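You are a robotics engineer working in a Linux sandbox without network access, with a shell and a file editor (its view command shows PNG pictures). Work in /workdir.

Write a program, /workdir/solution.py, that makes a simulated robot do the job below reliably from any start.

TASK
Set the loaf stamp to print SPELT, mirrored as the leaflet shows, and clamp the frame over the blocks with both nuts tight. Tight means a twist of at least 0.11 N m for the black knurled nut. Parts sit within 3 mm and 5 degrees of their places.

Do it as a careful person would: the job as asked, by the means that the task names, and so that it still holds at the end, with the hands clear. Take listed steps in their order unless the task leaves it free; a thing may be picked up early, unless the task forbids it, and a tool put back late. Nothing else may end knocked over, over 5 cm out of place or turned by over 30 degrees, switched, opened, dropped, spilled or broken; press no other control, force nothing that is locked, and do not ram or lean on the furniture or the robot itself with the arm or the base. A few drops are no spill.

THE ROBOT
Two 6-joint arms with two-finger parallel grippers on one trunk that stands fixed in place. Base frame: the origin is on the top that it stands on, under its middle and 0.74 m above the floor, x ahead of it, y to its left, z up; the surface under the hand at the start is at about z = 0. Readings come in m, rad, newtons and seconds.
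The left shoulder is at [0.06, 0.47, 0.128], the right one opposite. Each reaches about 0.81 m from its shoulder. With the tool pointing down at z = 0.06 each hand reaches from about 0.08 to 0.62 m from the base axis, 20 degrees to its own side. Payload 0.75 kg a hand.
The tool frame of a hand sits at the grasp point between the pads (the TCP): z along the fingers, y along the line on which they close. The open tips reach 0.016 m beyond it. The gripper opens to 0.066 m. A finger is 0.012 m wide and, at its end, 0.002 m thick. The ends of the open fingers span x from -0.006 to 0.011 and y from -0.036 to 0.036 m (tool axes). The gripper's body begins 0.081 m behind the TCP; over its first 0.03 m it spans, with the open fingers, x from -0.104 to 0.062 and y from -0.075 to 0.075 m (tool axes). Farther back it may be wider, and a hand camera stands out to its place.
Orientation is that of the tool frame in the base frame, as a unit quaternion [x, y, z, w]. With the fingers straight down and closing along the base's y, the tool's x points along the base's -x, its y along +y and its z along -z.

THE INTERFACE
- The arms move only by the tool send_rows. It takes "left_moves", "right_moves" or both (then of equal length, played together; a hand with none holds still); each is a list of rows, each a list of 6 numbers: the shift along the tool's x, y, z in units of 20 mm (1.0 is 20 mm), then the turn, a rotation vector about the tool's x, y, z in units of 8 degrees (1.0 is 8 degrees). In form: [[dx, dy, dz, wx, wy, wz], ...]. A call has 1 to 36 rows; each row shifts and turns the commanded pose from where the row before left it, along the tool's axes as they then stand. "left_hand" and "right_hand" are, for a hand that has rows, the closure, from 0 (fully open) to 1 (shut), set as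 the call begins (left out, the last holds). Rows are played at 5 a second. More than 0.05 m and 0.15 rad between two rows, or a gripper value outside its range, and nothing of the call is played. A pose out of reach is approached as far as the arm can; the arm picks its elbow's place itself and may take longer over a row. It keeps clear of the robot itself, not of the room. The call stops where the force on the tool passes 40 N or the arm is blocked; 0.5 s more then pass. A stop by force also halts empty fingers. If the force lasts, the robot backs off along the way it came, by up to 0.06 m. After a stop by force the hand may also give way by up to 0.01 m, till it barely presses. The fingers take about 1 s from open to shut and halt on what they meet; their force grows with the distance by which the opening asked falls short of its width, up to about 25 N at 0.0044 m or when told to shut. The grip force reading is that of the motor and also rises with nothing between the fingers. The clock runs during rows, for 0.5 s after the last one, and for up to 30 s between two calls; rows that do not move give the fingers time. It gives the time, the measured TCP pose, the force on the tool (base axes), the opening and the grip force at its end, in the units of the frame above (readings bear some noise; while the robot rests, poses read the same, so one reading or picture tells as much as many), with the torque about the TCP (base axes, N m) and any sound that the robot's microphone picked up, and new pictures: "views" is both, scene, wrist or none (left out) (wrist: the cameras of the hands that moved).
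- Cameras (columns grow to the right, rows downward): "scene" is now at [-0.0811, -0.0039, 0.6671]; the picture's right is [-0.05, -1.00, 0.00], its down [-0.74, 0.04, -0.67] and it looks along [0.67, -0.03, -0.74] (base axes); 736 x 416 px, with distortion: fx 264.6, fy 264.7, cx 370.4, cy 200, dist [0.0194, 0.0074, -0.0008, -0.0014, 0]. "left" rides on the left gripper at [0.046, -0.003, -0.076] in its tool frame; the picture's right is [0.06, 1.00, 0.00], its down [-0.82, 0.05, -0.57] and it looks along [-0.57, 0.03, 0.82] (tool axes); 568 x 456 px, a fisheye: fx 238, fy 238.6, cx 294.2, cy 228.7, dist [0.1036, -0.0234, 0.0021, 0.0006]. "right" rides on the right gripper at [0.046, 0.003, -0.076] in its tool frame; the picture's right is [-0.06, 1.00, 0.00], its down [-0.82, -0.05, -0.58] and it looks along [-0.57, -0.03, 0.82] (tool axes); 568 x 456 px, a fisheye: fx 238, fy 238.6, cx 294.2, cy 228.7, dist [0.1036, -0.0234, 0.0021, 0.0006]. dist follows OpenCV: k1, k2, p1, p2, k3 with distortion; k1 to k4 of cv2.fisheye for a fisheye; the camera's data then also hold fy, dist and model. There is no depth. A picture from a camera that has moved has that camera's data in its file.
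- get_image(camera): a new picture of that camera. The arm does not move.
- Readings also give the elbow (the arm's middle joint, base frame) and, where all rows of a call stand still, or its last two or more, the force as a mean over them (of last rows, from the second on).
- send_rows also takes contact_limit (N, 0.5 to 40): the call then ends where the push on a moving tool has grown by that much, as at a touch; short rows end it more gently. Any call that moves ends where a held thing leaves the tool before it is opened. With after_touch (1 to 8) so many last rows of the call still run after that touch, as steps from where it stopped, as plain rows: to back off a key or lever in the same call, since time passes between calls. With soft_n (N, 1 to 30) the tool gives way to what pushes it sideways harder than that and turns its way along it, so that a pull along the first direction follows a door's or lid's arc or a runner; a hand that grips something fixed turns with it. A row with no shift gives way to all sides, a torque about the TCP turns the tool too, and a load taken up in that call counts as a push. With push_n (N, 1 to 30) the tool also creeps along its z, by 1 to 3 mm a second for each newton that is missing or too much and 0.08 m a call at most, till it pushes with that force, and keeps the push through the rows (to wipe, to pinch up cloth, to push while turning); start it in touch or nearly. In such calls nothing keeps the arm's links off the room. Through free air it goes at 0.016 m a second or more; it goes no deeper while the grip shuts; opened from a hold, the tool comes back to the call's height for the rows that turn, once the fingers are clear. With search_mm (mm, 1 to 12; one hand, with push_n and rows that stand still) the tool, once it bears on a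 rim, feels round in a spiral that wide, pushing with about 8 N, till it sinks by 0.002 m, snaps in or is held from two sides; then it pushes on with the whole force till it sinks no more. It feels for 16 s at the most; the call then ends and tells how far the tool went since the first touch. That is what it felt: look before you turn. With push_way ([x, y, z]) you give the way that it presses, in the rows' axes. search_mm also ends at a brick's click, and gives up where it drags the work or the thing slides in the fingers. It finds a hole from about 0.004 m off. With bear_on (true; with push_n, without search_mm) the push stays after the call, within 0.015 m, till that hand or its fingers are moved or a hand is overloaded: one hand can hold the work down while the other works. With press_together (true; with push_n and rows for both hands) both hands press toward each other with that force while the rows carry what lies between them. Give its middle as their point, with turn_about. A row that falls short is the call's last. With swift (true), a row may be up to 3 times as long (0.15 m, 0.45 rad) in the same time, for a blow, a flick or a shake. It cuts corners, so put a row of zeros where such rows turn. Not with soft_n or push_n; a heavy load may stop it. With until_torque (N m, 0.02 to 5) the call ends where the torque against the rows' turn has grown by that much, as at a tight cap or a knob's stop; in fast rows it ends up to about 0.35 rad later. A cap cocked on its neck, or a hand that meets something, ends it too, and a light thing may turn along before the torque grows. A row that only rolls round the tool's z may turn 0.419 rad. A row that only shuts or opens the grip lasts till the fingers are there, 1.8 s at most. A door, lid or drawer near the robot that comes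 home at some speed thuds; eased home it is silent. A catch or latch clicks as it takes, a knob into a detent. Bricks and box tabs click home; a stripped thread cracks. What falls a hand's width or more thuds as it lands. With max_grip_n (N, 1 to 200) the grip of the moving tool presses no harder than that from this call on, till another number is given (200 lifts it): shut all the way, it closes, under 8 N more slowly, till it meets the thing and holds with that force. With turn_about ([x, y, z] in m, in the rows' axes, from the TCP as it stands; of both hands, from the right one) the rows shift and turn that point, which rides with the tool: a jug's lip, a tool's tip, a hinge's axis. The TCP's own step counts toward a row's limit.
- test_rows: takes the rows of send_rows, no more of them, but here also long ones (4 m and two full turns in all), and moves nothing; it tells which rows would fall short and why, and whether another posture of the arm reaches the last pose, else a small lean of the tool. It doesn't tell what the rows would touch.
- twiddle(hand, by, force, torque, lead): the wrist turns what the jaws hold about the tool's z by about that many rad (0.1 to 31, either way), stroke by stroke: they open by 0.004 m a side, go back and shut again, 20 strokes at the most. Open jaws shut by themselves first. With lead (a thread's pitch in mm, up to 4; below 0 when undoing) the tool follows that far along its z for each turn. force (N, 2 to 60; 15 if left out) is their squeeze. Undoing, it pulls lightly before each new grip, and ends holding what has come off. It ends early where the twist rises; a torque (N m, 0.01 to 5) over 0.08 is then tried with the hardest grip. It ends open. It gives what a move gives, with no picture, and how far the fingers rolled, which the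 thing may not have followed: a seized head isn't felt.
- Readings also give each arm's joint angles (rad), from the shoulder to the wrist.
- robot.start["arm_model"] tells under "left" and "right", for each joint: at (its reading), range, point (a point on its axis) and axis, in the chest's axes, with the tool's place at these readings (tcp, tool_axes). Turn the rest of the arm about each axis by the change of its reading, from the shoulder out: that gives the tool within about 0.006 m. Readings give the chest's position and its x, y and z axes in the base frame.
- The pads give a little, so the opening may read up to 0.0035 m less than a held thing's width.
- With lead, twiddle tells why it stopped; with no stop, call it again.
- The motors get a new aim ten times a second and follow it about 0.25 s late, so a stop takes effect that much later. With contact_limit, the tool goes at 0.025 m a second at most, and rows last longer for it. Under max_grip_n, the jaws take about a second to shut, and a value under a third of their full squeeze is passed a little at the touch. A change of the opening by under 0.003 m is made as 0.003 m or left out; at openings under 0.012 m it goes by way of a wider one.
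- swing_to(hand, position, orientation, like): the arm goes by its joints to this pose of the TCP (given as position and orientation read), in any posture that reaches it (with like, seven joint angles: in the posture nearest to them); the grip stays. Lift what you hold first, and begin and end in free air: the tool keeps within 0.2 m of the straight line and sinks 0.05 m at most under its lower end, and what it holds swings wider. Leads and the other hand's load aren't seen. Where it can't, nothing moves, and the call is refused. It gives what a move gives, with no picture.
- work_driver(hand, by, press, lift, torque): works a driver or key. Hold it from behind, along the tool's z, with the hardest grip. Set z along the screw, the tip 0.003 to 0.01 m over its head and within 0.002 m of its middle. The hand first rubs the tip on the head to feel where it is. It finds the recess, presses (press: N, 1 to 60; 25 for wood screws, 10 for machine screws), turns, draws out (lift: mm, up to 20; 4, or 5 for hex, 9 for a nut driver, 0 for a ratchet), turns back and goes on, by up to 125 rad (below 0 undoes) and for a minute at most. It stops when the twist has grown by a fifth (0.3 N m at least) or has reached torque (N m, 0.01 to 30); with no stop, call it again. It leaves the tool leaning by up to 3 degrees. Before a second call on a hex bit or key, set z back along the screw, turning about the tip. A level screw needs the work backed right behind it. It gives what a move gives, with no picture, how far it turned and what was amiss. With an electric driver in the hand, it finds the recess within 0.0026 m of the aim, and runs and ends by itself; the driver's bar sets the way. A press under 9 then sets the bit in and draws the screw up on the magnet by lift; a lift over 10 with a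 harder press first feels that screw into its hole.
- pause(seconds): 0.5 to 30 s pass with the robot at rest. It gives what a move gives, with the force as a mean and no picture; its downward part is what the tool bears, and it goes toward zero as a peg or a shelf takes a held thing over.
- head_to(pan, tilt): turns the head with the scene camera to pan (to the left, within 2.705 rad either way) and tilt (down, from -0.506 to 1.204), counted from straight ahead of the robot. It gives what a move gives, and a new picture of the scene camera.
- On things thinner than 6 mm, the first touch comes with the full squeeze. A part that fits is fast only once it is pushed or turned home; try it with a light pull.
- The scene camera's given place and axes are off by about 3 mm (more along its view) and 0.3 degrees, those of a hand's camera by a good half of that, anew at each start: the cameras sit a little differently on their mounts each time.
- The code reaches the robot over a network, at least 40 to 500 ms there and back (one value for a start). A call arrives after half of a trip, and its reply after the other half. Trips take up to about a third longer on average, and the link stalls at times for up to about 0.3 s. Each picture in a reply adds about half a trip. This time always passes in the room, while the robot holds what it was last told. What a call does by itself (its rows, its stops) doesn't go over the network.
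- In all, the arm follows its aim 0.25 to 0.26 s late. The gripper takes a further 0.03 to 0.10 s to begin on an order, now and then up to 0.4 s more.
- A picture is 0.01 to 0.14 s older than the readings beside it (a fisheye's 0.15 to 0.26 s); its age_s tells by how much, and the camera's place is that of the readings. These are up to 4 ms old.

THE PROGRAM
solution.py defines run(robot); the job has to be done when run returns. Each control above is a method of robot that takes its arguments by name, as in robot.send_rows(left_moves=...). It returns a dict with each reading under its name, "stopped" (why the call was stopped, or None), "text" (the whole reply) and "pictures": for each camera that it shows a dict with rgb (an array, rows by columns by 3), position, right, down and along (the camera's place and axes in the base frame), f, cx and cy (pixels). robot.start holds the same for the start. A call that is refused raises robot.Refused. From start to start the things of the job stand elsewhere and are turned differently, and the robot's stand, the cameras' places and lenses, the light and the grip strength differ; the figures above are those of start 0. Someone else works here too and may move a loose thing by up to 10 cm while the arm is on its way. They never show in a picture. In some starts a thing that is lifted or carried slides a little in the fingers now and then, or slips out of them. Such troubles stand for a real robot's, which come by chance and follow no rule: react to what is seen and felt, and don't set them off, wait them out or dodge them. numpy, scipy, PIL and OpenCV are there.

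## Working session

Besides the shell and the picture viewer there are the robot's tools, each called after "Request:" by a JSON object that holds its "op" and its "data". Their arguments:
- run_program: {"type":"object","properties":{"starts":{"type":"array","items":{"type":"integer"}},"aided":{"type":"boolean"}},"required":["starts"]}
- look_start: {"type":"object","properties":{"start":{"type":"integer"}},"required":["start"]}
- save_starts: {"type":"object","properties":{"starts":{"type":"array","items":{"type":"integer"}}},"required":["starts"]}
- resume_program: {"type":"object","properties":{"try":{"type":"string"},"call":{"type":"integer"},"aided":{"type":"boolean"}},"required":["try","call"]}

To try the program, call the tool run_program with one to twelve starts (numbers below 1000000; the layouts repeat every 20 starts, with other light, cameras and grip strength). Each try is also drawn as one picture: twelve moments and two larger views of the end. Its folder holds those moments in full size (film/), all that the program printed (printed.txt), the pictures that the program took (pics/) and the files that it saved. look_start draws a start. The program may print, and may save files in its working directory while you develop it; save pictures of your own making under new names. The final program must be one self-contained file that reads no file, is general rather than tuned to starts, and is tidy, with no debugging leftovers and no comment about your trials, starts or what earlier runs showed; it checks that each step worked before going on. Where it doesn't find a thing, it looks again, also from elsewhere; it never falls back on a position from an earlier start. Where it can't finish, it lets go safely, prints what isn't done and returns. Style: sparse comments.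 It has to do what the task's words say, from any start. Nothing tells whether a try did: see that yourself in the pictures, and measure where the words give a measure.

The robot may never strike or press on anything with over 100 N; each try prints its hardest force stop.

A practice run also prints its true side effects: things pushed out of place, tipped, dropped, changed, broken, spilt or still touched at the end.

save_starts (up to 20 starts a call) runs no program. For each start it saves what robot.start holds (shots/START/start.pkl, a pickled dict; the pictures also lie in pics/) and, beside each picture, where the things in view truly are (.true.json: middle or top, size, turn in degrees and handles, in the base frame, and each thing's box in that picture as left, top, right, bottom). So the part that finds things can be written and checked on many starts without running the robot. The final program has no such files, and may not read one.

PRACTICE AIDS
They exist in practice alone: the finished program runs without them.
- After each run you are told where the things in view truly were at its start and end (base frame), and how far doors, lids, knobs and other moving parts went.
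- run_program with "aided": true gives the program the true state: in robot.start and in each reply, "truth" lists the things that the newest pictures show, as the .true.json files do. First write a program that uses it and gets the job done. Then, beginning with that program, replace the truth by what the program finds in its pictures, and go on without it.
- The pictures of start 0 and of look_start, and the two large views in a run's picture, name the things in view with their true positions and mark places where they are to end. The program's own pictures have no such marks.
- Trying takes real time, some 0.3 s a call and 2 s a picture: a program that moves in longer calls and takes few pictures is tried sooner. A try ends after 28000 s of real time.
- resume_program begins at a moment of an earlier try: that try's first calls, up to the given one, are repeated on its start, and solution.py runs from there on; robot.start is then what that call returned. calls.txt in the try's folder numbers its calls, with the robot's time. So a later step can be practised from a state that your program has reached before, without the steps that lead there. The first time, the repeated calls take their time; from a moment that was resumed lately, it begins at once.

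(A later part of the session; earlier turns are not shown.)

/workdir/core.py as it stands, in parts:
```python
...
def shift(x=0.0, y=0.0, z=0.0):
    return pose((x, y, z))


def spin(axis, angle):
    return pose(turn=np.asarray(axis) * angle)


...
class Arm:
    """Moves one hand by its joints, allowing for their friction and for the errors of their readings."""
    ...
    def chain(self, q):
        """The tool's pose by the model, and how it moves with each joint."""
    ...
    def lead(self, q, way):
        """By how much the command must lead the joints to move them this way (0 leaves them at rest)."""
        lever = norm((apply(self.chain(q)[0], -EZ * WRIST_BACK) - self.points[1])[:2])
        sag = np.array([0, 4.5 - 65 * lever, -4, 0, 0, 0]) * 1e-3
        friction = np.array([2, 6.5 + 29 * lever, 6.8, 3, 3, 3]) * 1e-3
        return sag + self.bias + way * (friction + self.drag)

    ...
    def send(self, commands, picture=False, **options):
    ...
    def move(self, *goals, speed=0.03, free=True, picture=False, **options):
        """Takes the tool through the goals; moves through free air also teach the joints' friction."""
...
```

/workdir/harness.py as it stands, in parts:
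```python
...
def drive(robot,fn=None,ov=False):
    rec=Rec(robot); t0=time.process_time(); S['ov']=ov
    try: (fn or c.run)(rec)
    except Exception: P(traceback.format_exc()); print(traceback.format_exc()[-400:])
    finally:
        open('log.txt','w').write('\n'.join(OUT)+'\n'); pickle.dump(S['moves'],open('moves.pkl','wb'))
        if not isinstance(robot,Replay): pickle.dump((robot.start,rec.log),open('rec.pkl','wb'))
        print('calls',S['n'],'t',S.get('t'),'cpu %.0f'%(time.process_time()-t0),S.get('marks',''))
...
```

```bash
cd /workdir; cat > mv.py <<'E'
import pickle,sys,numpy as np
np.set_printoptions(precision=1,suppress=True,linewidth=200,formatter={'float':lambda x:'%5.1f'%x})
M=pickle.load(open(sys.argv[1]+'/moves.pkl','rb')); a,b=int(sys.argv[2]),int(sys.argv[3])
prev={}
for n,h,q,qr,way,free,bias,drag,d,held in M:
    if a<=n<=b and h in prev: print(n,h[0],'ask',np.clip((q-prev[h])*1e3,-99,99),'short',(q-qr)*1e3,'bias',bias*1e3,'drag',drag*1e3,'d',d)
    prev[h]=qr
E
python3 mv.py runs/010_start3 25 110 | grep ' l '
```

```text
25 l ask [ 99.0  99.0 -99.0   2.0 -99.0  99.0] short [ -0.9   4.3   4.3   0.9  -7.9  -2.8] bias [  0.2   0.6   1.5  -0.8  -1.6   1.5] drag [  0.5  -1.3  -1.5  -1.0  -3.7   0.9] d [ -0.2  -0.1   2.9]
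26 l ask [ -1.1  46.5  57.1   0.9 -99.0  -6.1] short [ -1.3  -1.2   4.1  -1.2  -2.9  -4.4] bias [  0.2   2.5   3.4  -0.8  -5.1   1.5] drag [  0.5  -0.4  -0.6  -1.0  -2.1   0.9] d [  0.2  -1.0   0.6]
27 l ask [ -1.3  36.7  37.5  -1.2 -74.2  -4.4] short [ -0.8   7.7 -11.5   2.1   5.8  -0.6] bias [ -0.5   1.9   5.3  -1.3  -6.4  -0.5] drag [  0.7  -0.7   0.2  -1.3  -1.5   1.8] d [ -1.9   1.3   0.1]
28 l ask [ -0.8   7.7 -11.5   2.1   5.8  -0.6] short [  1.5  -2.8  -5.5   0.0   3.8   3.6] bias [ -0.8   5.4   0.1  -0.4  -3.8  -0.7] drag [  0.9   0.9  -2.1  -1.7  -2.7   1.9] d [ -0.8   1.3  -2.5]
29 l ask [  1.5  -2.8  -5.5   0.0   3.8   3.6] short [ -0.6   0.3  -2.8   2.3   4.1  -6.3] bias [ -0.1   4.2  -2.4  -0.4  -2.1   0.9] drag [  0.6   0.3  -1.0  -1.7  -1.9   1.2] d [ -0.0   0.2  -0.6]
31 l ask [ 99.0  21.1 -99.0   1.3  99.0 -99.0] short [ -1.6   2.9  -3.6   3.6   1.6  -3.1] bias [ -0.4   4.3  -3.7  -0.4  -0.3  -2.0] drag [  0.5   0.2  -0.5  -1.7  -1.1  -0.1] d [ -0.5   0.5   0.2]
32 l ask [  4.7  11.6  -0.6  -7.6  -5.4   4.1] short [  0.6  -6.8   2.9   0.3   0.4   2.3] bias [ -0.4   5.6  -5.3  -0.4   0.5  -2.0] drag [  0.5   0.8  -1.2  -1.7  -1.4  -0.1] d [  0.7  -0.3  -2.1]
33 l ask [  0.6  22.0  50.2  -0.0 -75.7   3.2] short [ -0.3   4.4   3.0   1.2  -2.8  -4.4] bias [ -0.1   2.5  -4.0  -0.3   0.6  -0.9] drag [  0.6  -0.5  -1.8  -1.7  -1.5   0.4] d [  0.5  -0.4   2.8]
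34 l ask [ -1.4   9.0  -0.5   3.3   0.6  -5.6] short [  2.0   2.1  -0.3  -1.0   1.3   8.1] bias [ -0.2   4.5  -2.6  -0.3  -0.6  -2.9] drag [  0.5   0.3  -1.2  -1.7  -0.9  -0.5] d [  0.7   0.3   0.8]
35 l ask [  2.0   2.1  -0.3  -1.0   1.3   8.1] short [ -4.3  -1.4  -1.2   1.5   0.7  -2.1] bias [  0.7   5.4  -2.8  -0.7  -0.0   0.7] drag [  0.1   0.8  -1.1  -1.9  -0.7  -2.1] d [ -1.4  -0.8  -1.0]
36 l ask [ -4.3  -1.4  -1.2   1.5   0.7  -2.1] short [  2.0   2.8   0.5  -1.0  -0.0   5.2] bias [ -1.2   4.8  -2.8  -0.0   0.3  -0.2] drag [ -0.7   0.5  -1.1  -2.2  -0.5  -2.5] d [  0.7   0.3   1.4]
37 l ask [  2.0   2.8   0.5  -1.0  -0.0   5.2] short [  1.6  -2.8  -0.1  -1.2  -1.0  -3.8] bias [ -0.4   6.0  -2.5  -0.5   0.2   2.1] drag [ -1.1  -0.1  -1.2  -2.4  -0.5  -3.5] d [  0.1   0.6  -1.2]
38 l ask [  1.6  -2.8  -0.1  -1.2  -1.0  -3.8] short [ -0.6  -2.3   0.4   0.0   0.6  -3.7] bias [  0.4   4.8  -2.6  -1.0   0.2   0.4] drag [ -0.8  -0.7  -1.2  -2.2  -0.5  -4.0] d [ -0.1  -0.3  -0.9]
39 l ask [ -0.6  17.0  23.9  -0.1 -42.3  -3.3] short [ -0.4   0.7   6.9   0.8  -8.9  -2.2] bias [  0.1   3.7  -2.6  -1.0   0.5  -1.3] drag [ -0.9  -0.2  -1.2  -2.2  -0.7  -3.3] d [  0.3  -0.4   2.2]
41 l ask [  0.3 -42.3 -56.3   2.7  90.7  -1.4] short [ -1.6   2.1  -3.7   0.4   0.8  -0.2] bias [  0.1   3.7  -2.6  -1.0   0.5  -1.3] drag [ -0.9  -0.2  -1.2  -2.2  -0.7  -3.3] d [ -1.0   0.2  -0.1]
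42 l ask [-99.0 -99.0  99.0   8.7  99.0  99.0] short [  4.9  -3.0   2.7  -1.8  -0.1  12.3] bias [  0.1   4.6  -4.2  -1.0   0.9  -1.4] drag [ -0.9  -0.6  -0.5  -2.2  -0.5  -3.2] d [  1.0   0.2   0.2]
78 l ask [ 99.0  99.0 -99.0  -1.5 -99.0  99.0] short [ -5.5  -0.6   1.8   2.2  -1.5  -9.1] bias [  2.3   3.3  -3.1  -1.8   0.9   4.2] drag [ -1.9  -0.0   0.1  -2.6  -0.5  -0.8] d [ -0.6  -1.2   0.3]
79 l ask [ -3.6  54.7  53.8   2.2 -99.0   0.8] short [ -1.0   3.3  -3.1   0.0  -1.2   1.1] bias [  2.3   3.0  -2.2  -1.8   0.2   4.2] drag [ -1.9  -0.1   0.4  -2.6  -0.2  -0.8] d [ -1.1   0.5   0.3]
80 l ask [ -1.0  51.3  32.9   0.1 -85.2   1.0] short [ -2.2  -6.0   6.3   4.3  -1.6  -4.9] bias [  1.9   4.5  -3.6  -1.8  -0.4   4.7] drag [ -1.7   0.5  -0.2  -2.6   0.0  -0.5] d [  1.2  -1.0  -0.4]
81 l ask [ -2.2  -6.0   6.3   4.3  -1.6  -4.9] short [ -1.3   4.3  -2.8   2.3  -0.6  -4.2] bias [  0.9   1.8  -0.8  -1.8  -1.1   2.5] drag [ -1.3  -0.7   1.1  -2.6   0.4  -1.5] d [ -0.7   0.5   0.7]
83 l ask [ 99.0  99.0 -99.0   0.3  99.0  99.0] short [  0.0  -0.5   4.2   2.4  -1.3  -3.2] bias [  0.3   3.7  -2.1  -0.8  -1.3   0.6] drag [ -1.0  -1.5   0.5  -2.1   0.5  -0.7] d [  0.8  -0.3   1.0]
84 l ask [ -1.4  -2.8  22.6   6.8 -20.9  -2.7] short [  0.8  -2.5   8.2  -0.8  -2.1  -2.0] bias [  0.3   3.5  -0.2  -0.8  -1.9   0.6] drag [ -1.0  -1.6   1.4  -2.1   0.7  -0.7] d [  1.0  -1.0   1.2]
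85 l ask [  0.8  -2.5   8.2  -0.8  -2.1  -2.0] short [ -1.3  -0.4  -3.7  -0.6  -2.1   0.7] bias [  0.6   2.4   3.5  -1.1  -2.9  -0.3] drag [ -1.2  -1.1   3.0  -2.3   1.2  -0.3] d [ -1.4   0.6  -1.3]
86 l ask [ -1.3  -0.4  -3.7  -0.6  -2.1   0.7] short [ -1.5   1.4  -2.3   1.3   6.7   0.3] bias [  0.1   2.2   1.8  -1.4  -3.8  -0.0] drag [ -1.4  -1.1   2.2  -2.1   1.6  -0.4] d [  0.0  -1.0   0.0]
87 l ask [ -1.5  17.2  57.5   1.3 -69.0   0.1] short [ -1.1  -0.2   1.0   2.2  -0.7   1.2] bias [ -0.6   2.8   0.8  -0.8  -0.8   0.1] drag [ -1.1  -1.3   2.7  -2.4   0.2  -0.3] d [ -0.1  -0.2   0.2]
88 l ask [ -2.7  -1.5   4.9   6.9  -7.6   0.6] short [  1.5  -1.0  -1.4  -1.8  -1.9   0.6] bias [ -1.1   2.7   1.2   0.2  -1.1   0.1] drag [ -0.9  -1.4   2.9  -2.0   0.4  -0.3] d [ -0.1   0.9  -0.9]
89 l ask [  1.5  -1.0  -1.4  -1.8  -1.9   0.6] short [  0.8  -0.2   3.8  -1.7   2.7  -0.4] bias [ -0.4   2.3   0.6  -0.6  -2.0   0.4] drag [ -1.2  -1.2   2.6  -2.3   0.7  -0.2] d [  0.9  -1.2   1.0]
90 l ask [  0.8  -0.2   3.8  -1.7   2.7  -0.4] short [ -0.1  -0.1   2.4   2.3  -5.6   3.1] bias [ -0.1   2.2   2.3  -1.4  -0.8   0.2] drag [ -1.0  -1.1   1.9  -2.0   0.2  -0.3] d [  0.0   0.7   0.6]
91 l ask [ -0.1  -0.1   2.4   2.3  -5.6   3.1] short [ -0.4  -0.2  -1.7   2.0  -4.1  -5.3] bias [ -0.1   2.2   3.4  -0.4  -3.3   1.6] drag [ -1.0  -1.1   2.3  -2.4  -0.9  -0.9] d [ -0.5   1.1  -0.6]
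92 l ask [ -0.4  -0.2  -1.7   2.0  -4.1  -5.3] short [ -0.5  -0.0   0.4   0.6   6.6   0.7] bias [ -0.1   2.2   2.6   0.6  -5.1  -0.7] drag [ -1.0  -1.1   2.0  -2.0  -0.1  -2.0] d [  0.7  -1.2   0.1]
93 l ask [ -0.5  -0.0   0.4   0.6   6.6   0.7] short [ -0.6   0.3  -9.7  -1.5   1.0  -0.5] bias [ -0.1   2.2   2.8   0.8  -2.1  -0.4] drag [ -1.0  -1.1   1.9  -1.9  -1.4  -2.1] d [ -1.8   1.5  -2.7]
94 l ask [ -0.6  12.7  19.4  -1.5 -40.5  -0.9] short [ -0.1   2.2   1.1   1.1  -1.4  -0.3] bias [ -0.4   2.2  -1.5   0.1  -1.7  -0.6] drag [ -0.9  -1.1  -0.0  -2.2  -1.2  -2.2] d [  0.2  -0.0   1.5]
96 l ask [  0.4 -25.2 -75.4  -0.6  99.0  -0.5] short [  0.7  -1.0   6.0  -1.7  -1.7   2.2] bias [ -0.4   2.2  -1.5   0.1  -1.7  -0.6] drag [ -0.9  -1.1  -0.0  -2.2  -1.2  -2.2] d [  0.6  -0.9   1.3]
97 l ask [-99.0 -99.0  99.0  -7.2 -99.0 -99.0] short [ -0.0   2.7  -5.5   0.3   5.4   3.2] bias [ -0.4   1.8   1.2   0.1  -2.5   0.4] drag [ -0.9  -0.9  -1.2  -2.2  -1.5  -1.8] d [ -0.5   0.2  -0.4]
98 l ask [ -0.5  42.6  47.1   0.3 -87.1  17.4] short [ -0.4  -0.6   3.9   0.7  -3.1  -2.5] bias [ -0.4   3.0  -1.3   0.1  -0.1   0.4] drag [ -0.9  -0.4  -2.3  -2.2  -2.6  -1.8] d [  0.6  -0.3   0.8]
99 l ask [ -0.4  37.0  37.4   0.8 -74.2  -2.6] short [ -0.1  -0.8   2.6   0.4  -4.5  -3.7] bias [ -0.6   2.7   0.5   0.1  -1.4  -0.8] drag [ -0.9  -0.5  -1.5  -2.2  -2.0  -2.3] d [ -0.0   0.0   0.3]
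101 l ask [ 99.0  99.0 -99.0  -0.4  99.0 -99.0] short [  1.2   2.2  -6.5   1.7   6.7   2.8] bias [ -0.6   2.4   1.6   0.3  -3.4  -2.5] drag [ -0.8  -0.7  -1.0  -2.1  -1.1  -1.6] d [  0.6   0.8  -0.9]
102 l ask [  8.0  11.1  -7.3 -11.1   5.2  11.6] short [  0.5  -2.1  -2.9  -1.9  -2.0   2.4] bias [ -0.6   3.3  -1.3   0.3  -0.4  -2.5] drag [ -0.8  -0.3  -2.3  -2.1  -2.5  -1.6] d [ -0.8   0.9  -1.9]
103 l ask [  0.5  -2.1  -2.9  -1.9  -2.0   2.4] short [ -0.2  -1.5   0.9  -1.1   5.5   1.4] bias [ -0.4   2.4  -2.6  -0.5  -1.3  -1.4] drag [ -0.7  -0.7  -1.7  -1.8  -2.9  -1.1] d [  0.5  -1.2  -0.5]
104 l ask [ -0.2  -1.5   0.9  -1.1   5.5   1.4] short [ -0.3  -1.3   1.2   1.3  -1.5   1.3] bias [ -0.5   1.7  -2.2  -1.0   1.1  -0.7] drag [ -0.8  -0.4  -1.9  -1.6  -4.0  -0.8] d [  0.1   0.1  -0.3]
105 l ask [ -0.3  18.3  56.2   1.1 -76.0   2.3] short [ -0.7  -1.8   9.4   1.4  -8.8  -2.2] bias [ -0.5   1.1  -1.7  -0.4   0.5  -0.2] drag [ -0.8  -0.1  -1.7  -1.8  -4.0  -0.5] d [  0.3  -0.6   1.9]
106 l ask [ -0.9  -0.9  11.3   1.2 -11.6  -2.0] short [  1.1   0.5   0.0  -1.4  -2.8  -0.9] bias [ -0.5   0.3   2.6   0.2  -3.5  -1.1] drag [ -0.8  -0.5   0.2  -1.5  -2.2  -1.0] d [ -0.1   0.6   0.2]
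107 l ask [  1.1   0.5   0.0  -1.4  -2.8  -0.9] short [ -0.3  -1.5   0.8   0.3  -1.8   3.4] bias [  0.0   0.5   2.6  -0.4  -4.8  -1.6] drag [ -1.0  -0.6   0.2  -1.8  -1.7  -0.8] d [ -0.2   0.1  -0.5]
108 l ask [ -0.3  -1.5   0.8   0.3  -1.8   3.4] short [ -0.1  -0.3   0.3  -1.1   2.7  -1.7] bias [ -0.1  -0.1   2.6  -0.3  -5.6  -0.0] drag [ -1.1  -0.9   0.2  -1.9  -1.3  -1.5] d [  0.1  -0.6  -0.1]
109 l ask [ -0.1  -0.3   0.2  -1.1   2.7  -1.7] short [ -0.4   0.3   0.3  -1.4  -0.2  -1.8] bias [ -0.1  -0.3   2.7  -0.3  -4.3  -0.8] drag [ -1.1  -0.8   0.3  -1.9  -1.9  -1.8] d [ -0.3  -0.3   0.2]
110 l ask [ -0.4  14.6  27.2  -1.5 -41.5  -1.2] short [ -0.9   8.3  -7.3   2.5   7.6   0.3] bias [ -0.1  -0.3   2.7  -0.9  -4.4  -1.6] drag [ -1.1  -0.8   0.3  -1.6  -1.9  -1.4] d [  0.0   0.0   2.1]
```

```bash
cd /workdir; cat > solution.py <<'E'
import sys; sys.path.insert(0,'/workdir')
import harness, core as c, numpy as np, pickle
def ex(robot):
    out=[]
    for h in ('left','right'):
        a=c.Arm(robot,h); a.move(c.shift(.365,.08*a.side,.13)@c.spin(c.EZ,-a.side*1.57)@c.DOWN)
        q0=a.q+a.lead(a.q,0)
        for j in (0,1,2,3,4,5):
            k=2.5e-3 if j==1 else 1.25e-3
            for s in np.r_[0:16,16:-16:-1,-16:1]:
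                q=q0.copy(); q[j]+=s*k
                a.send([a.chain(q)[0]]*2); out.append((h,j,q,a.q,a.reply[h+'_position'],np.array(a.reply[h+'_joint angles'])[c.JOINTS]))
        a.move(c.shift(.25,.38*a.side,.19)@c.DOWN)
    pickle.dump(out,open('stair.pkl','wb'))
def run(robot): harness.drive(robot,ex)
E
cat > plot.py <<'E'
import numpy as np,cv2
def panel(series,title='',W=400,H=300,equal=False):
    im=np.full((H,W,3),255,np.uint8); X=np.concatenate([s[0] for s in series]); Y=np.concatenate([s[1] for s in series])
    x0,x1,y0,y1=X.min(),X.max()+1e-9,Y.min(),Y.max()+1e-9
    cols=[(200,0,0),(0,0,200),(0,150,0),(0,140,200),(150,0,150),(100,100,100)]
    f=lambda x,y:np.c_[15+(x-x0)/(x1-x0)*(W-30),H-15-(y-y0)/(y1-y0)*(H-50)].astype(np.int32)
    if y0<0<y1: cv2.polylines(im,[f(np.array([x0,x1]),np.zeros(2))],False,(200,200,200))
    for i,(x,y) in enumerate(series):
        p=f(np.asarray(x),np.asarray(y)); cv2.polylines(im,[p],False,cols[i%6],1,cv2.LINE_AA)
        for u in p: cv2.circle(im,tuple(map(int,u)),2,cols[i%6],-1)
    cv2.putText(im,'%s x %.1f..%.1f y %.1f..%.1f'%(title,x0,x1,y0,y1),(4,14),0,.42,(0,0,0),1); return im
def sheet(ims,cols,out):
    while len(ims)%cols: ims.append(np.zeros_like(ims[0]))
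    cv2.imwrite(out,np.vstack([np.hstack(ims[i:i+cols]) for i in range(0,len(ims),cols)]))
E
```

```text
(no output)
```

Request:
{"op": "run_program", "data": {"starts": [3], "aided": true}}

```text
start 3: the program ran to its end; ended at 938 s after 786 calls; force stops 0; side effects: none; picture: runs/011_start3/film.png
truly, at the start (base frame, m): walnut stamp stock middle [0.365, 0.07, 0.038], turned -90.0 degrees; letter-p block middle [0.31, 0.27, 0.031], turned -90.0 degrees; wheat-ear block middle [0.398, 0.241, 0.031], turned 85.0 degrees; letter-t block middle [0.404, 0.363, 0.03], turned 76.0 degrees; letter-l block middle [0.31, -0.13, 0.03], turned -88.0 degrees; wheat-ear block middle [0.318, -0.242, 0.031], turned 170.0 degrees; letter-s block middle [0.418, -0.295, 0.031], turned -25.0 degrees; letter-e block middle [0.441, 0.315, 0.03], turned 84.0 degrees; keeper frame middle [0.49, 0.136, 0.016], turned 96.0 degrees; black knurled nut middle [0.363, -0.185, 0.019], turned 114.0 degrees; black knurled nut middle [0.518, -0.273, 0.019], turned -9.0 degrees; letter-y block middle [0.39, -0.13, 0.031], turned -94.0 degrees; loaf stamp board middle [0.37, 0.07, 0.006], turned -90.0 degrees; loaf stamp leaflet middle [0.645, -0.17, 0.133], turned -90.0 degrees; letter-o block middle [0.31, 0.335, 0.031], turned -93.0 degrees
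truly, at the end (base frame, m): walnut stamp stock middle [0.365, 0.07, 0.038], turned -90.0 degrees; letter-p block middle [0.31, 0.27, 0.031], turned -90.0 degrees; wheat-ear block middle [0.398, 0.241, 0.031], turned 85.0 degrees; letter-t block middle [0.404, 0.363, 0.03], turned 76.0 degrees; letter-l block middle [0.31, -0.13, 0.03], turned -88.0 degrees; wheat-ear block middle [0.318, -0.242, 0.031], turned 170.0 degrees; letter-s block middle [0.418, -0.295, 0.031], turned -25.0 degrees; letter-e block middle [0.441, 0.315, 0.03], turned 84.0 degrees; keeper frame middle [0.49, 0.136, 0.016], turned 96.0 degrees; black knurled nut middle [0.363, -0.185, 0.019], turned 114.0 degrees; black knurled nut middle [0.518, -0.273, 0.019], turned -9.0 degrees; letter-o block middle [0.31, 0.335, 0.031], turned -93.0 degrees; letter-y block middle [0.39, -0.13, 0.031], turned -94.0 degrees; loaf stamp board middle [0.37, 0.07, 0.006], turned -90.0 degrees; napkin middle [0.548, -0.566, 0.026], its own corners [[0.475, -0.494, 0.001], [0.531, -0.617, 0.001], [0.5, -0.658, 0.01], [0.69, -0.5, 0.003]], 23% lying open; dark trug handle middle [0.425, 0.69, 0.008], turned -90.0 degrees
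calls 786 t 937.8 cpu 2
```

```bash
cd /workdir; cat > v1.py <<'E'
from plot import *
import pickle
D=pickle.load(open('runs/011_start3/stair.pkl','rb')); ims=[]
for h in ('left','right'):
  for j in range(6):
    d=[x for x in D if x[0]==h and x[1]==j]; q=np.array([x[2] for x in d]); r=np.array([x[3] for x in d]); raw=np.array([x[5] for x in d])
    x=(q[:,j]-q[0,j])*1e3
    ims.append(panel([(x,(r[:,j]-q[0,j])*1e3),(x,(raw[:,j]-q[0,j])*1e3)],h+str(j)))
sheet(ims,4,'pics/a.png')
E
python3 v1.py
```

```text
(no output)
```

View /workdir/pics/a.png

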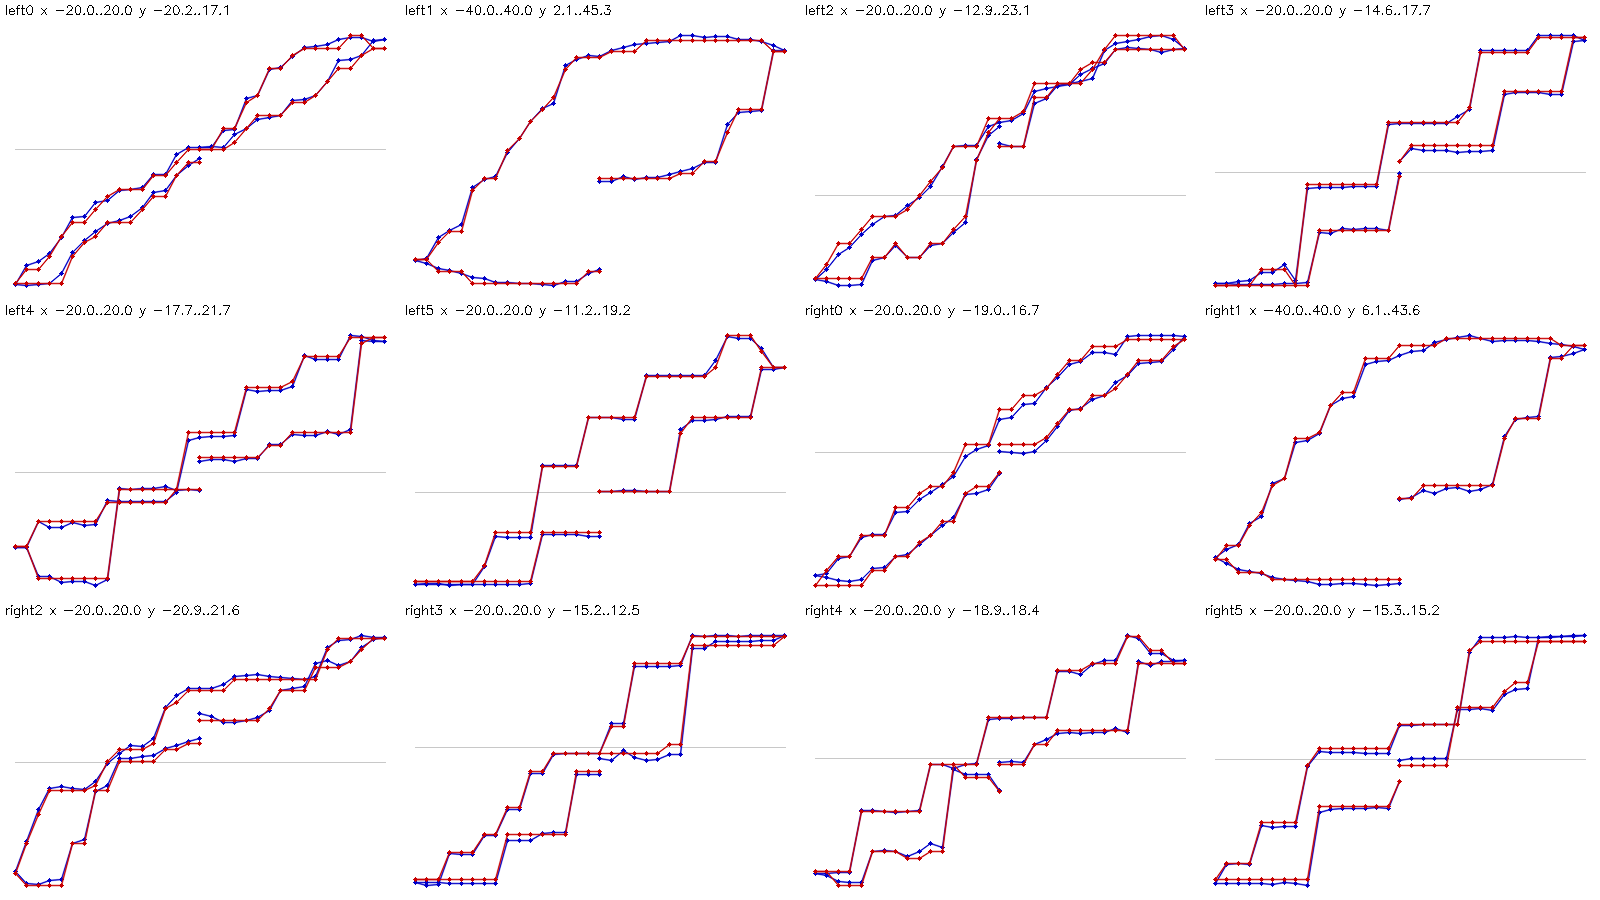

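```bash
cd /workdir; ls; cat build.sh; cat src/a_geometry.py src/b_parts.py
```

```text
__pycache__
bk.py
bk2.py
build.sh
cal3.py
core.py
dev.py
fing.py
fr.py
geo.py
gl.py
harness.py
hid.pkl
mont.py
mv.py
ov.py
pics
plot.py
runs
sc.py
shots
solution.py
sp.py
src
start0
t1.py
t2.py
t3.py
v1.py
vis0.py
#!/bin/sh
cd /workdir; cat src/*.py > core.py
"""Sets the loaf stamp to print SPELT and clamps the frame over the blocks with both nuts."""
import itertools

import cv2
import numpy as np
from scipy.optimize import least_squares
from scipy.spatial.transform import Rotation

MM = 0.001
DEG = np.pi / 180
EX, EY, EZ = np.eye(3)


class Trouble(Exception):
    """A step did not work; the job looks at things afresh."""


# ---------------------------------------------------------------- geometry

def pose(position=(0, 0, 0), turn=(0, 0, 0)):
    m = np.eye(4)
    turn = np.asarray(turn, float)
    m[:3, :3] = turn if turn.ndim == 2 else cv2.Rodrigues(turn)[0]
    m[:3, 3] = position
    return m


def shift(x=0.0, y=0.0, z=0.0):
    return pose((x, y, z))


def spin(axis, angle):
    return pose(turn=np.asarray(axis) * angle)


def inv(m):
    return pose(-m[:3, :3].T @ m[:3, 3], m[:3, :3].T)


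def apply(m, points):
    return np.asarray(points, float) @ m[:3, :3].T + m[:3, 3]


def rotvec(r):
    return Rotation.from_matrix(r[:3, :3]).as_rotvec()


def twist(m):
    return np.r_[m[:3, 3], rotvec(m)]


def yaw_of(m):
    return np.arctan2(m[1, 0] - m[0, 1], m[0, 0] + m[1, 1])


def tilt_of(m):
    return np.arccos(np.clip(m[2, 2], -1, 1))


def levelled(m, z=None):
    return pose((m[0, 3], m[1, 3], m[2, 3] if z is None else z), EZ * yaw_of(m))


def norm(v):
    return np.linalg.norm(v, axis=-1)


def unit(v):
    return v / (norm(v)[..., None] + 1e-12)


def gap(a, b):
    return norm(a[:2, 3] - b[:2, 3])


def grid(xs, ys, z=0.0):
    x, y = np.meshgrid(xs, ys)
    return np.stack([x, y, np.full(x.shape, z)], -1)


def box(x, y, z0, z1, at=0.0):
    """A box as its middle and half sizes; the arguments are in mm."""
    return np.array([[at, 0, (z0 + z1) / 2], [x, y, (z1 - z0) / 2]]) * MM


def box_distance(points, b):
    d = np.abs(points - b[0]) - b[1]
    return norm(np.maximum(d, 0)) + np.minimum(d.max(-1), 0)


def hidden(points, eye, b, grow):
    """Which points the box hides from the eye."""
    way = eye - points
    way = np.where(np.abs(way) < 1e-9, 1e-9, way)
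    t0, t1 = (b[0] - b[1] - grow - points) / way, (b[0] + b[1] + grow - points) / way
    return np.maximum(np.minimum(t0, t1).max(-1), 0) < np.minimum(np.maximum(t0, t1).min(-1), 1)


# ---------------------------------------------------------------- the parts
# The stock's origin is the middle of its top, x along the row, y away from the triangle.
# The board's origin is on its top, that of every other part in the middle of its underside.

BOARD_TOP = 12 * MM
STOCK_HEIGHT = 32 * MM
PITCH = 28 * MM
POCKET_DEPTH = 10 * MM
STUD_X = 117 * MM
STUD_TOP = 20 * MM
BLOCK_TOP = 34 * MM
GLYPH_Z = 35.7 * MM
FRAME_TOP = 8 * MM
NUT_TOP = 13 * MM
NUT_RADIUS = 12.9 * MM

# Pockets in the leaflet's order, counted from the middle of the row.
SETTING = [(-3, 'ear'), (3, 'ear'), (2, 'S'), (1, 'P'), (0, 'E'), (-1, 'L'), (-2, 'T')]

# Raised strokes in mm, as seen from above with the triangle nearest.
GLYPHS = {
    'ear': [[(0, -11.5), (0, 11.4)]] + [[(-5.8, y + 4.9), (0, y), (5.8, y + 4.9)] for y in (-6, -0.5, 5)],
    'S': [[(-5.8, 7.1), (-2.55, 9.55), (1.85, 9.75), (5.4, 7.65), (6.35, 4.3), (4.2, 1.2), (-4.2, -1.2),
           (-6.35, -4.3), (-5.4, -7.65), (-1.85, -9.75), (2.55, -9.55), (5.8, -7.1)]],
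    'P': [[(6.1, -10), (6.1, 10), (-2, 10), (-5.1, 8.1), (-6.3, 4.6), (-5.6, 1.6), (-3, -0.7), (6.1, -1.2)]],
    'E': [[(-6.3, 10), (6, 10), (6, -10), (-6.3, -10)], [(6, 0.9), (-2.7, 0.9)]],
    'L': [[(5.7, 9.9), (5.7, -9.9), (-6.2, -9.9)]],
    'T': [[(-7.3, 9.9), (7.3, 9.9)], [(0, 9.9), (0, -9.9)]],
    'O': [[(7 * np.sin(a), 10 * np.cos(a)) for a in np.arange(13) * np.pi / 6]],
    'Y': [[(-6.9, 9.9), (0, 0), (6.9, 9.9)], [(0, 0), (0, -9.9)]],
}
STROKES = {name: np.array([pair for line in lines for pair in zip(line, line[1:])]) * MM
           for name, lines in GLYPHS.items()}

BOXES = {
    'board': [box(420, 170, -12, 0)],
    'leaflet': [box(212, 3, 0, 306)],
    'stock': [box(140, 45, -32, 0), box(3, 3, 0, 20, at=117), box(3, 3, 0, 20, at=-117)],
    'block': [box(11.85, 14.85, 11, 33.7), box(11.85, 19, 1.5, 11), box(10.5, 17.5, 0, 1.5)],
    'frame': [box(133, 5.6, 0, 8) + [EY * y * MM, EY * 0] for y in (-21.4, 21.4)]
             + [box(17.7, 27, 0, 8, at=x) for x in (-115.3, 115.3)],
    'nut': [box(12, 12, 0, 13)],
}

# What rises across an edge: brightness, blueness, or any colour either way.
BRIGHT, BLUE, ANY = range(3)


def stroke_radius(glyph):
    return (1.15 if glyph == 'ear' else 1.6) * MM


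def stroke_distance(glyph, xy):
    """Distance of points from the raised strokes of a glyph, below zero within them."""
    a, b = STROKES[glyph][:, 0], STROKES[glyph][:, 1]
    d = xy[..., None, :2] - a
    t = np.clip((d * (b - a)).sum(-1) / ((b - a) ** 2).sum(-1), 0, 1)
    return norm(d - t[..., None] * (b - a)).min(-1) - stroke_radius(glyph)


def edge_points(points, along, toward, channel, weight):
    """Rows of point, direction, side on which the channel is higher, channel and weight."""
    n = len(points)
    return np.c_[points, np.broadcast_to(along, (n, 3)), np.broadcast_to(toward, (n, 3)),
                 np.full(n, channel), np.full(n, weight)]


def edge(a, b, toward, step, channel=BRIGHT, weight=1.0):
    a, b = np.asarray(a, float), np.asarray(b, float)
    n = max(2, round(norm(b - a) / step))
    return edge_points(a + (b - a) * (np.arange(n)[:, None] + 0.5) / n, unit(b - a), toward, channel, weight)


def sides(x, y, z, trim, at=0.0):
    """The four sides of a level rectangle as their two ends and outward normal."""
    for normal, along, out, length in ((EX, EY, x, y), (-EX, EY, x, y), (EY, EX, y, x), (-EY, EX, y, x)):
        middle = normal * out + [at, 0, z]
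        yield middle - along * (length - trim), middle + along * (length - trim), normal


def ring(radius, z, count, at=0.0):
    a = np.arange(count) * 2 * np.pi / count
    out = np.c_[np.cos(a), np.sin(a), 0 * a]
    return out * radius + [at, 0, z], np.cross(EZ, out), out


def board_edges(eye, fine):
    return np.vstack([edge(a, b, -n, 12 * MM) for a, b, n in sides(0.42, 0.17, 0, 5 * MM)])


def stock_edges(eye, fine):
    rows = []
    for a, b, n in sides(0.14, 0.045, 0, 5 * MM):
        if (eye - a) @ n < 0:
            rows.append(edge(a, b, n, 4 * MM))
        elif fine:
            rows.append(edge(a, b, -n, 4 * MM, weight=0.3))
        if (eye - a) @ n > 0.01:
            rows.append(edge(a - EZ * STOCK_HEIGHT, b - EZ * STOCK_HEIGHT, -EZ, 4 * MM,
                             weight=0.05 if fine else 0.5))
    if fine:
        corners = np.array([[-7.3, -42.2, 0], [7.3, -42.2, 0], [0, -31.8, 0]]) * MM
        for a, b in zip(corners, np.roll(corners, 1, 0)):
            rows.append(edge(0.85 * a + 0.15 * b, 0.15 * a + 0.85 * b, corners.mean(0) - (a + b) / 2, 1.2 * MM))
        for k in range(-3, 4):
            rows += [edge(a, b, n, 3 * MM) for a, b, n in sides(12.6 * MM, 19.6 * MM, 0, 2 * MM, k * PITCH)]
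    return np.vstack(rows)


def frame_edges(eye, fine):
    rows = [edge(a, b, -n, 3 * MM, BLUE) for a, b, n in sides(0.133, 0.027, FRAME_TOP, 7 * MM)]
    rows += [edge(a, b, n, 3 * MM, BLUE) for a, b, n in sides(97.6 * MM, 15.8 * MM, FRAME_TOP, 2 * MM)]
    if fine:
        rows += [edge_points(*ring(3.7 * MM, FRAME_TOP, 12, x), BLUE, 1.0) for x in (-STUD_X, STUD_X)]
    return np.vstack(rows)


def nut_edges(eye, fine):
    rows = []
    for z, side in ((NUT_TOP, 1), (0, -1)):
        e = edge_points(*ring(NUT_RADIUS, z, 60), BRIGHT, 1.0)
        rim = ((eye - e[:, :3]) * e[:, 6:9]).sum(1) * (eye[2] - z) * side * side
        rows.append(e[(rim < 0) == ((eye[2] - z) * side > 0)])
    return np.vstack(rows)


def glyph_edges(glyph, eye):
    rows, radius = [], stroke_radius(glyph)
    for a, b in STROKES[glyph]:
        line = edge(np.r_[a, GLYPH_Z], np.r_[b, GLYPH_Z], EZ, 1.2 * MM)
        along, ends = line[0, 3:6], np.c_[[a, b], [GLYPH_Z] * 2]
        sight = unit(eye - line[0, :3])
        across, ahead = unit(np.cross(along, sight)), unit(along - sight * (along @ sight))
        for points, way, out in ((line[:, :3], along, across), (line[:, :3], along, -across),
                                 (ends[:1], across, -ahead), (ends[1:], across, ahead)):
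            rows.append(edge_points(points + out * radius, way, out, BRIGHT, 1.0))
    e = np.vstack(rows)
    beyond = e[:, :3] + e[:, 6:9] * 1.2 * MM
    on_plane = beyond + (eye - beyond) * ((GLYPH_Z - beyond[:, 2]) / (eye[2] - beyond[:, 2]))[:, None]
    return e[stroke_distance(glyph, on_plane) > 0.9 * MM]


def block_edges(glyph, eye):
    rows = []

    def add(a, b, n, m):
        """The edge between the faces with the normals n and m; outlines count most."""
        facing = int((eye - a) @ n > 0) + int((eye - a) @ m > 0)
        if facing:
            rows.append(edge(a, b, n, 2 * MM, ANY, 0.6 if facing == 1 else 0.2))

    for (middle, half), lowest in zip(BOXES['block'], (False, True)):
        top, foot = middle[2] + half[2], middle[2] - half[2]
        for a, b, n in sides(half[0], half[1], top, 1.5 * MM):
            if not lowest or n[1]:
                add(a, b, n, EZ)
        if lowest:
            for a, b, n in sides(half[0], half[1], foot, 1.5 * MM):
                add(a, b, n, -EZ)
        for i, j in itertools.product((-1, 1), repeat=2):
            corner = np.array([i * half[0], j * half[1], 0])
            add(corner + EZ * (foot + MM), corner + EZ * (top - MM), EX * i, EY * j)
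    e = np.vstack(rows)
    for b in BOXES['block'][:2]:
        e = e[~hidden(e[:, :3], eye, b, -0.2 * MM)]
    if glyph and unit(eye - EZ * GLYPH_Z)[2] > 0.4:
        e = np.vstack([e, glyph_edges(glyph, eye)])
    return e


class Thing:
    def __init__(self, kind, place, glyph=None):
        self.kind, self.pose, self.glyph = kind, place, glyph

    def edges(self, eye, fine):
        if self.kind == 'block':
            return block_edges(self.glyph, eye)
        return {'board': board_edges, 'stock': stock_edges, 'frame': frame_edges, 'nut': nut_edges}[
            self.kind](eye, fine)

    def distance(self, points):
        local = apply(inv(self.pose), points)
        return np.min([box_distance(local, b) for b in BOXES[self.kind]], 0)

    def middle(self):
        return apply(self.pose, EZ * {'block': 20 * MM, 'nut': NUT_TOP / 2}.get(self.kind, 0))

    def at(self, place):
        return Thing(self.kind, place, self.glyph)
```

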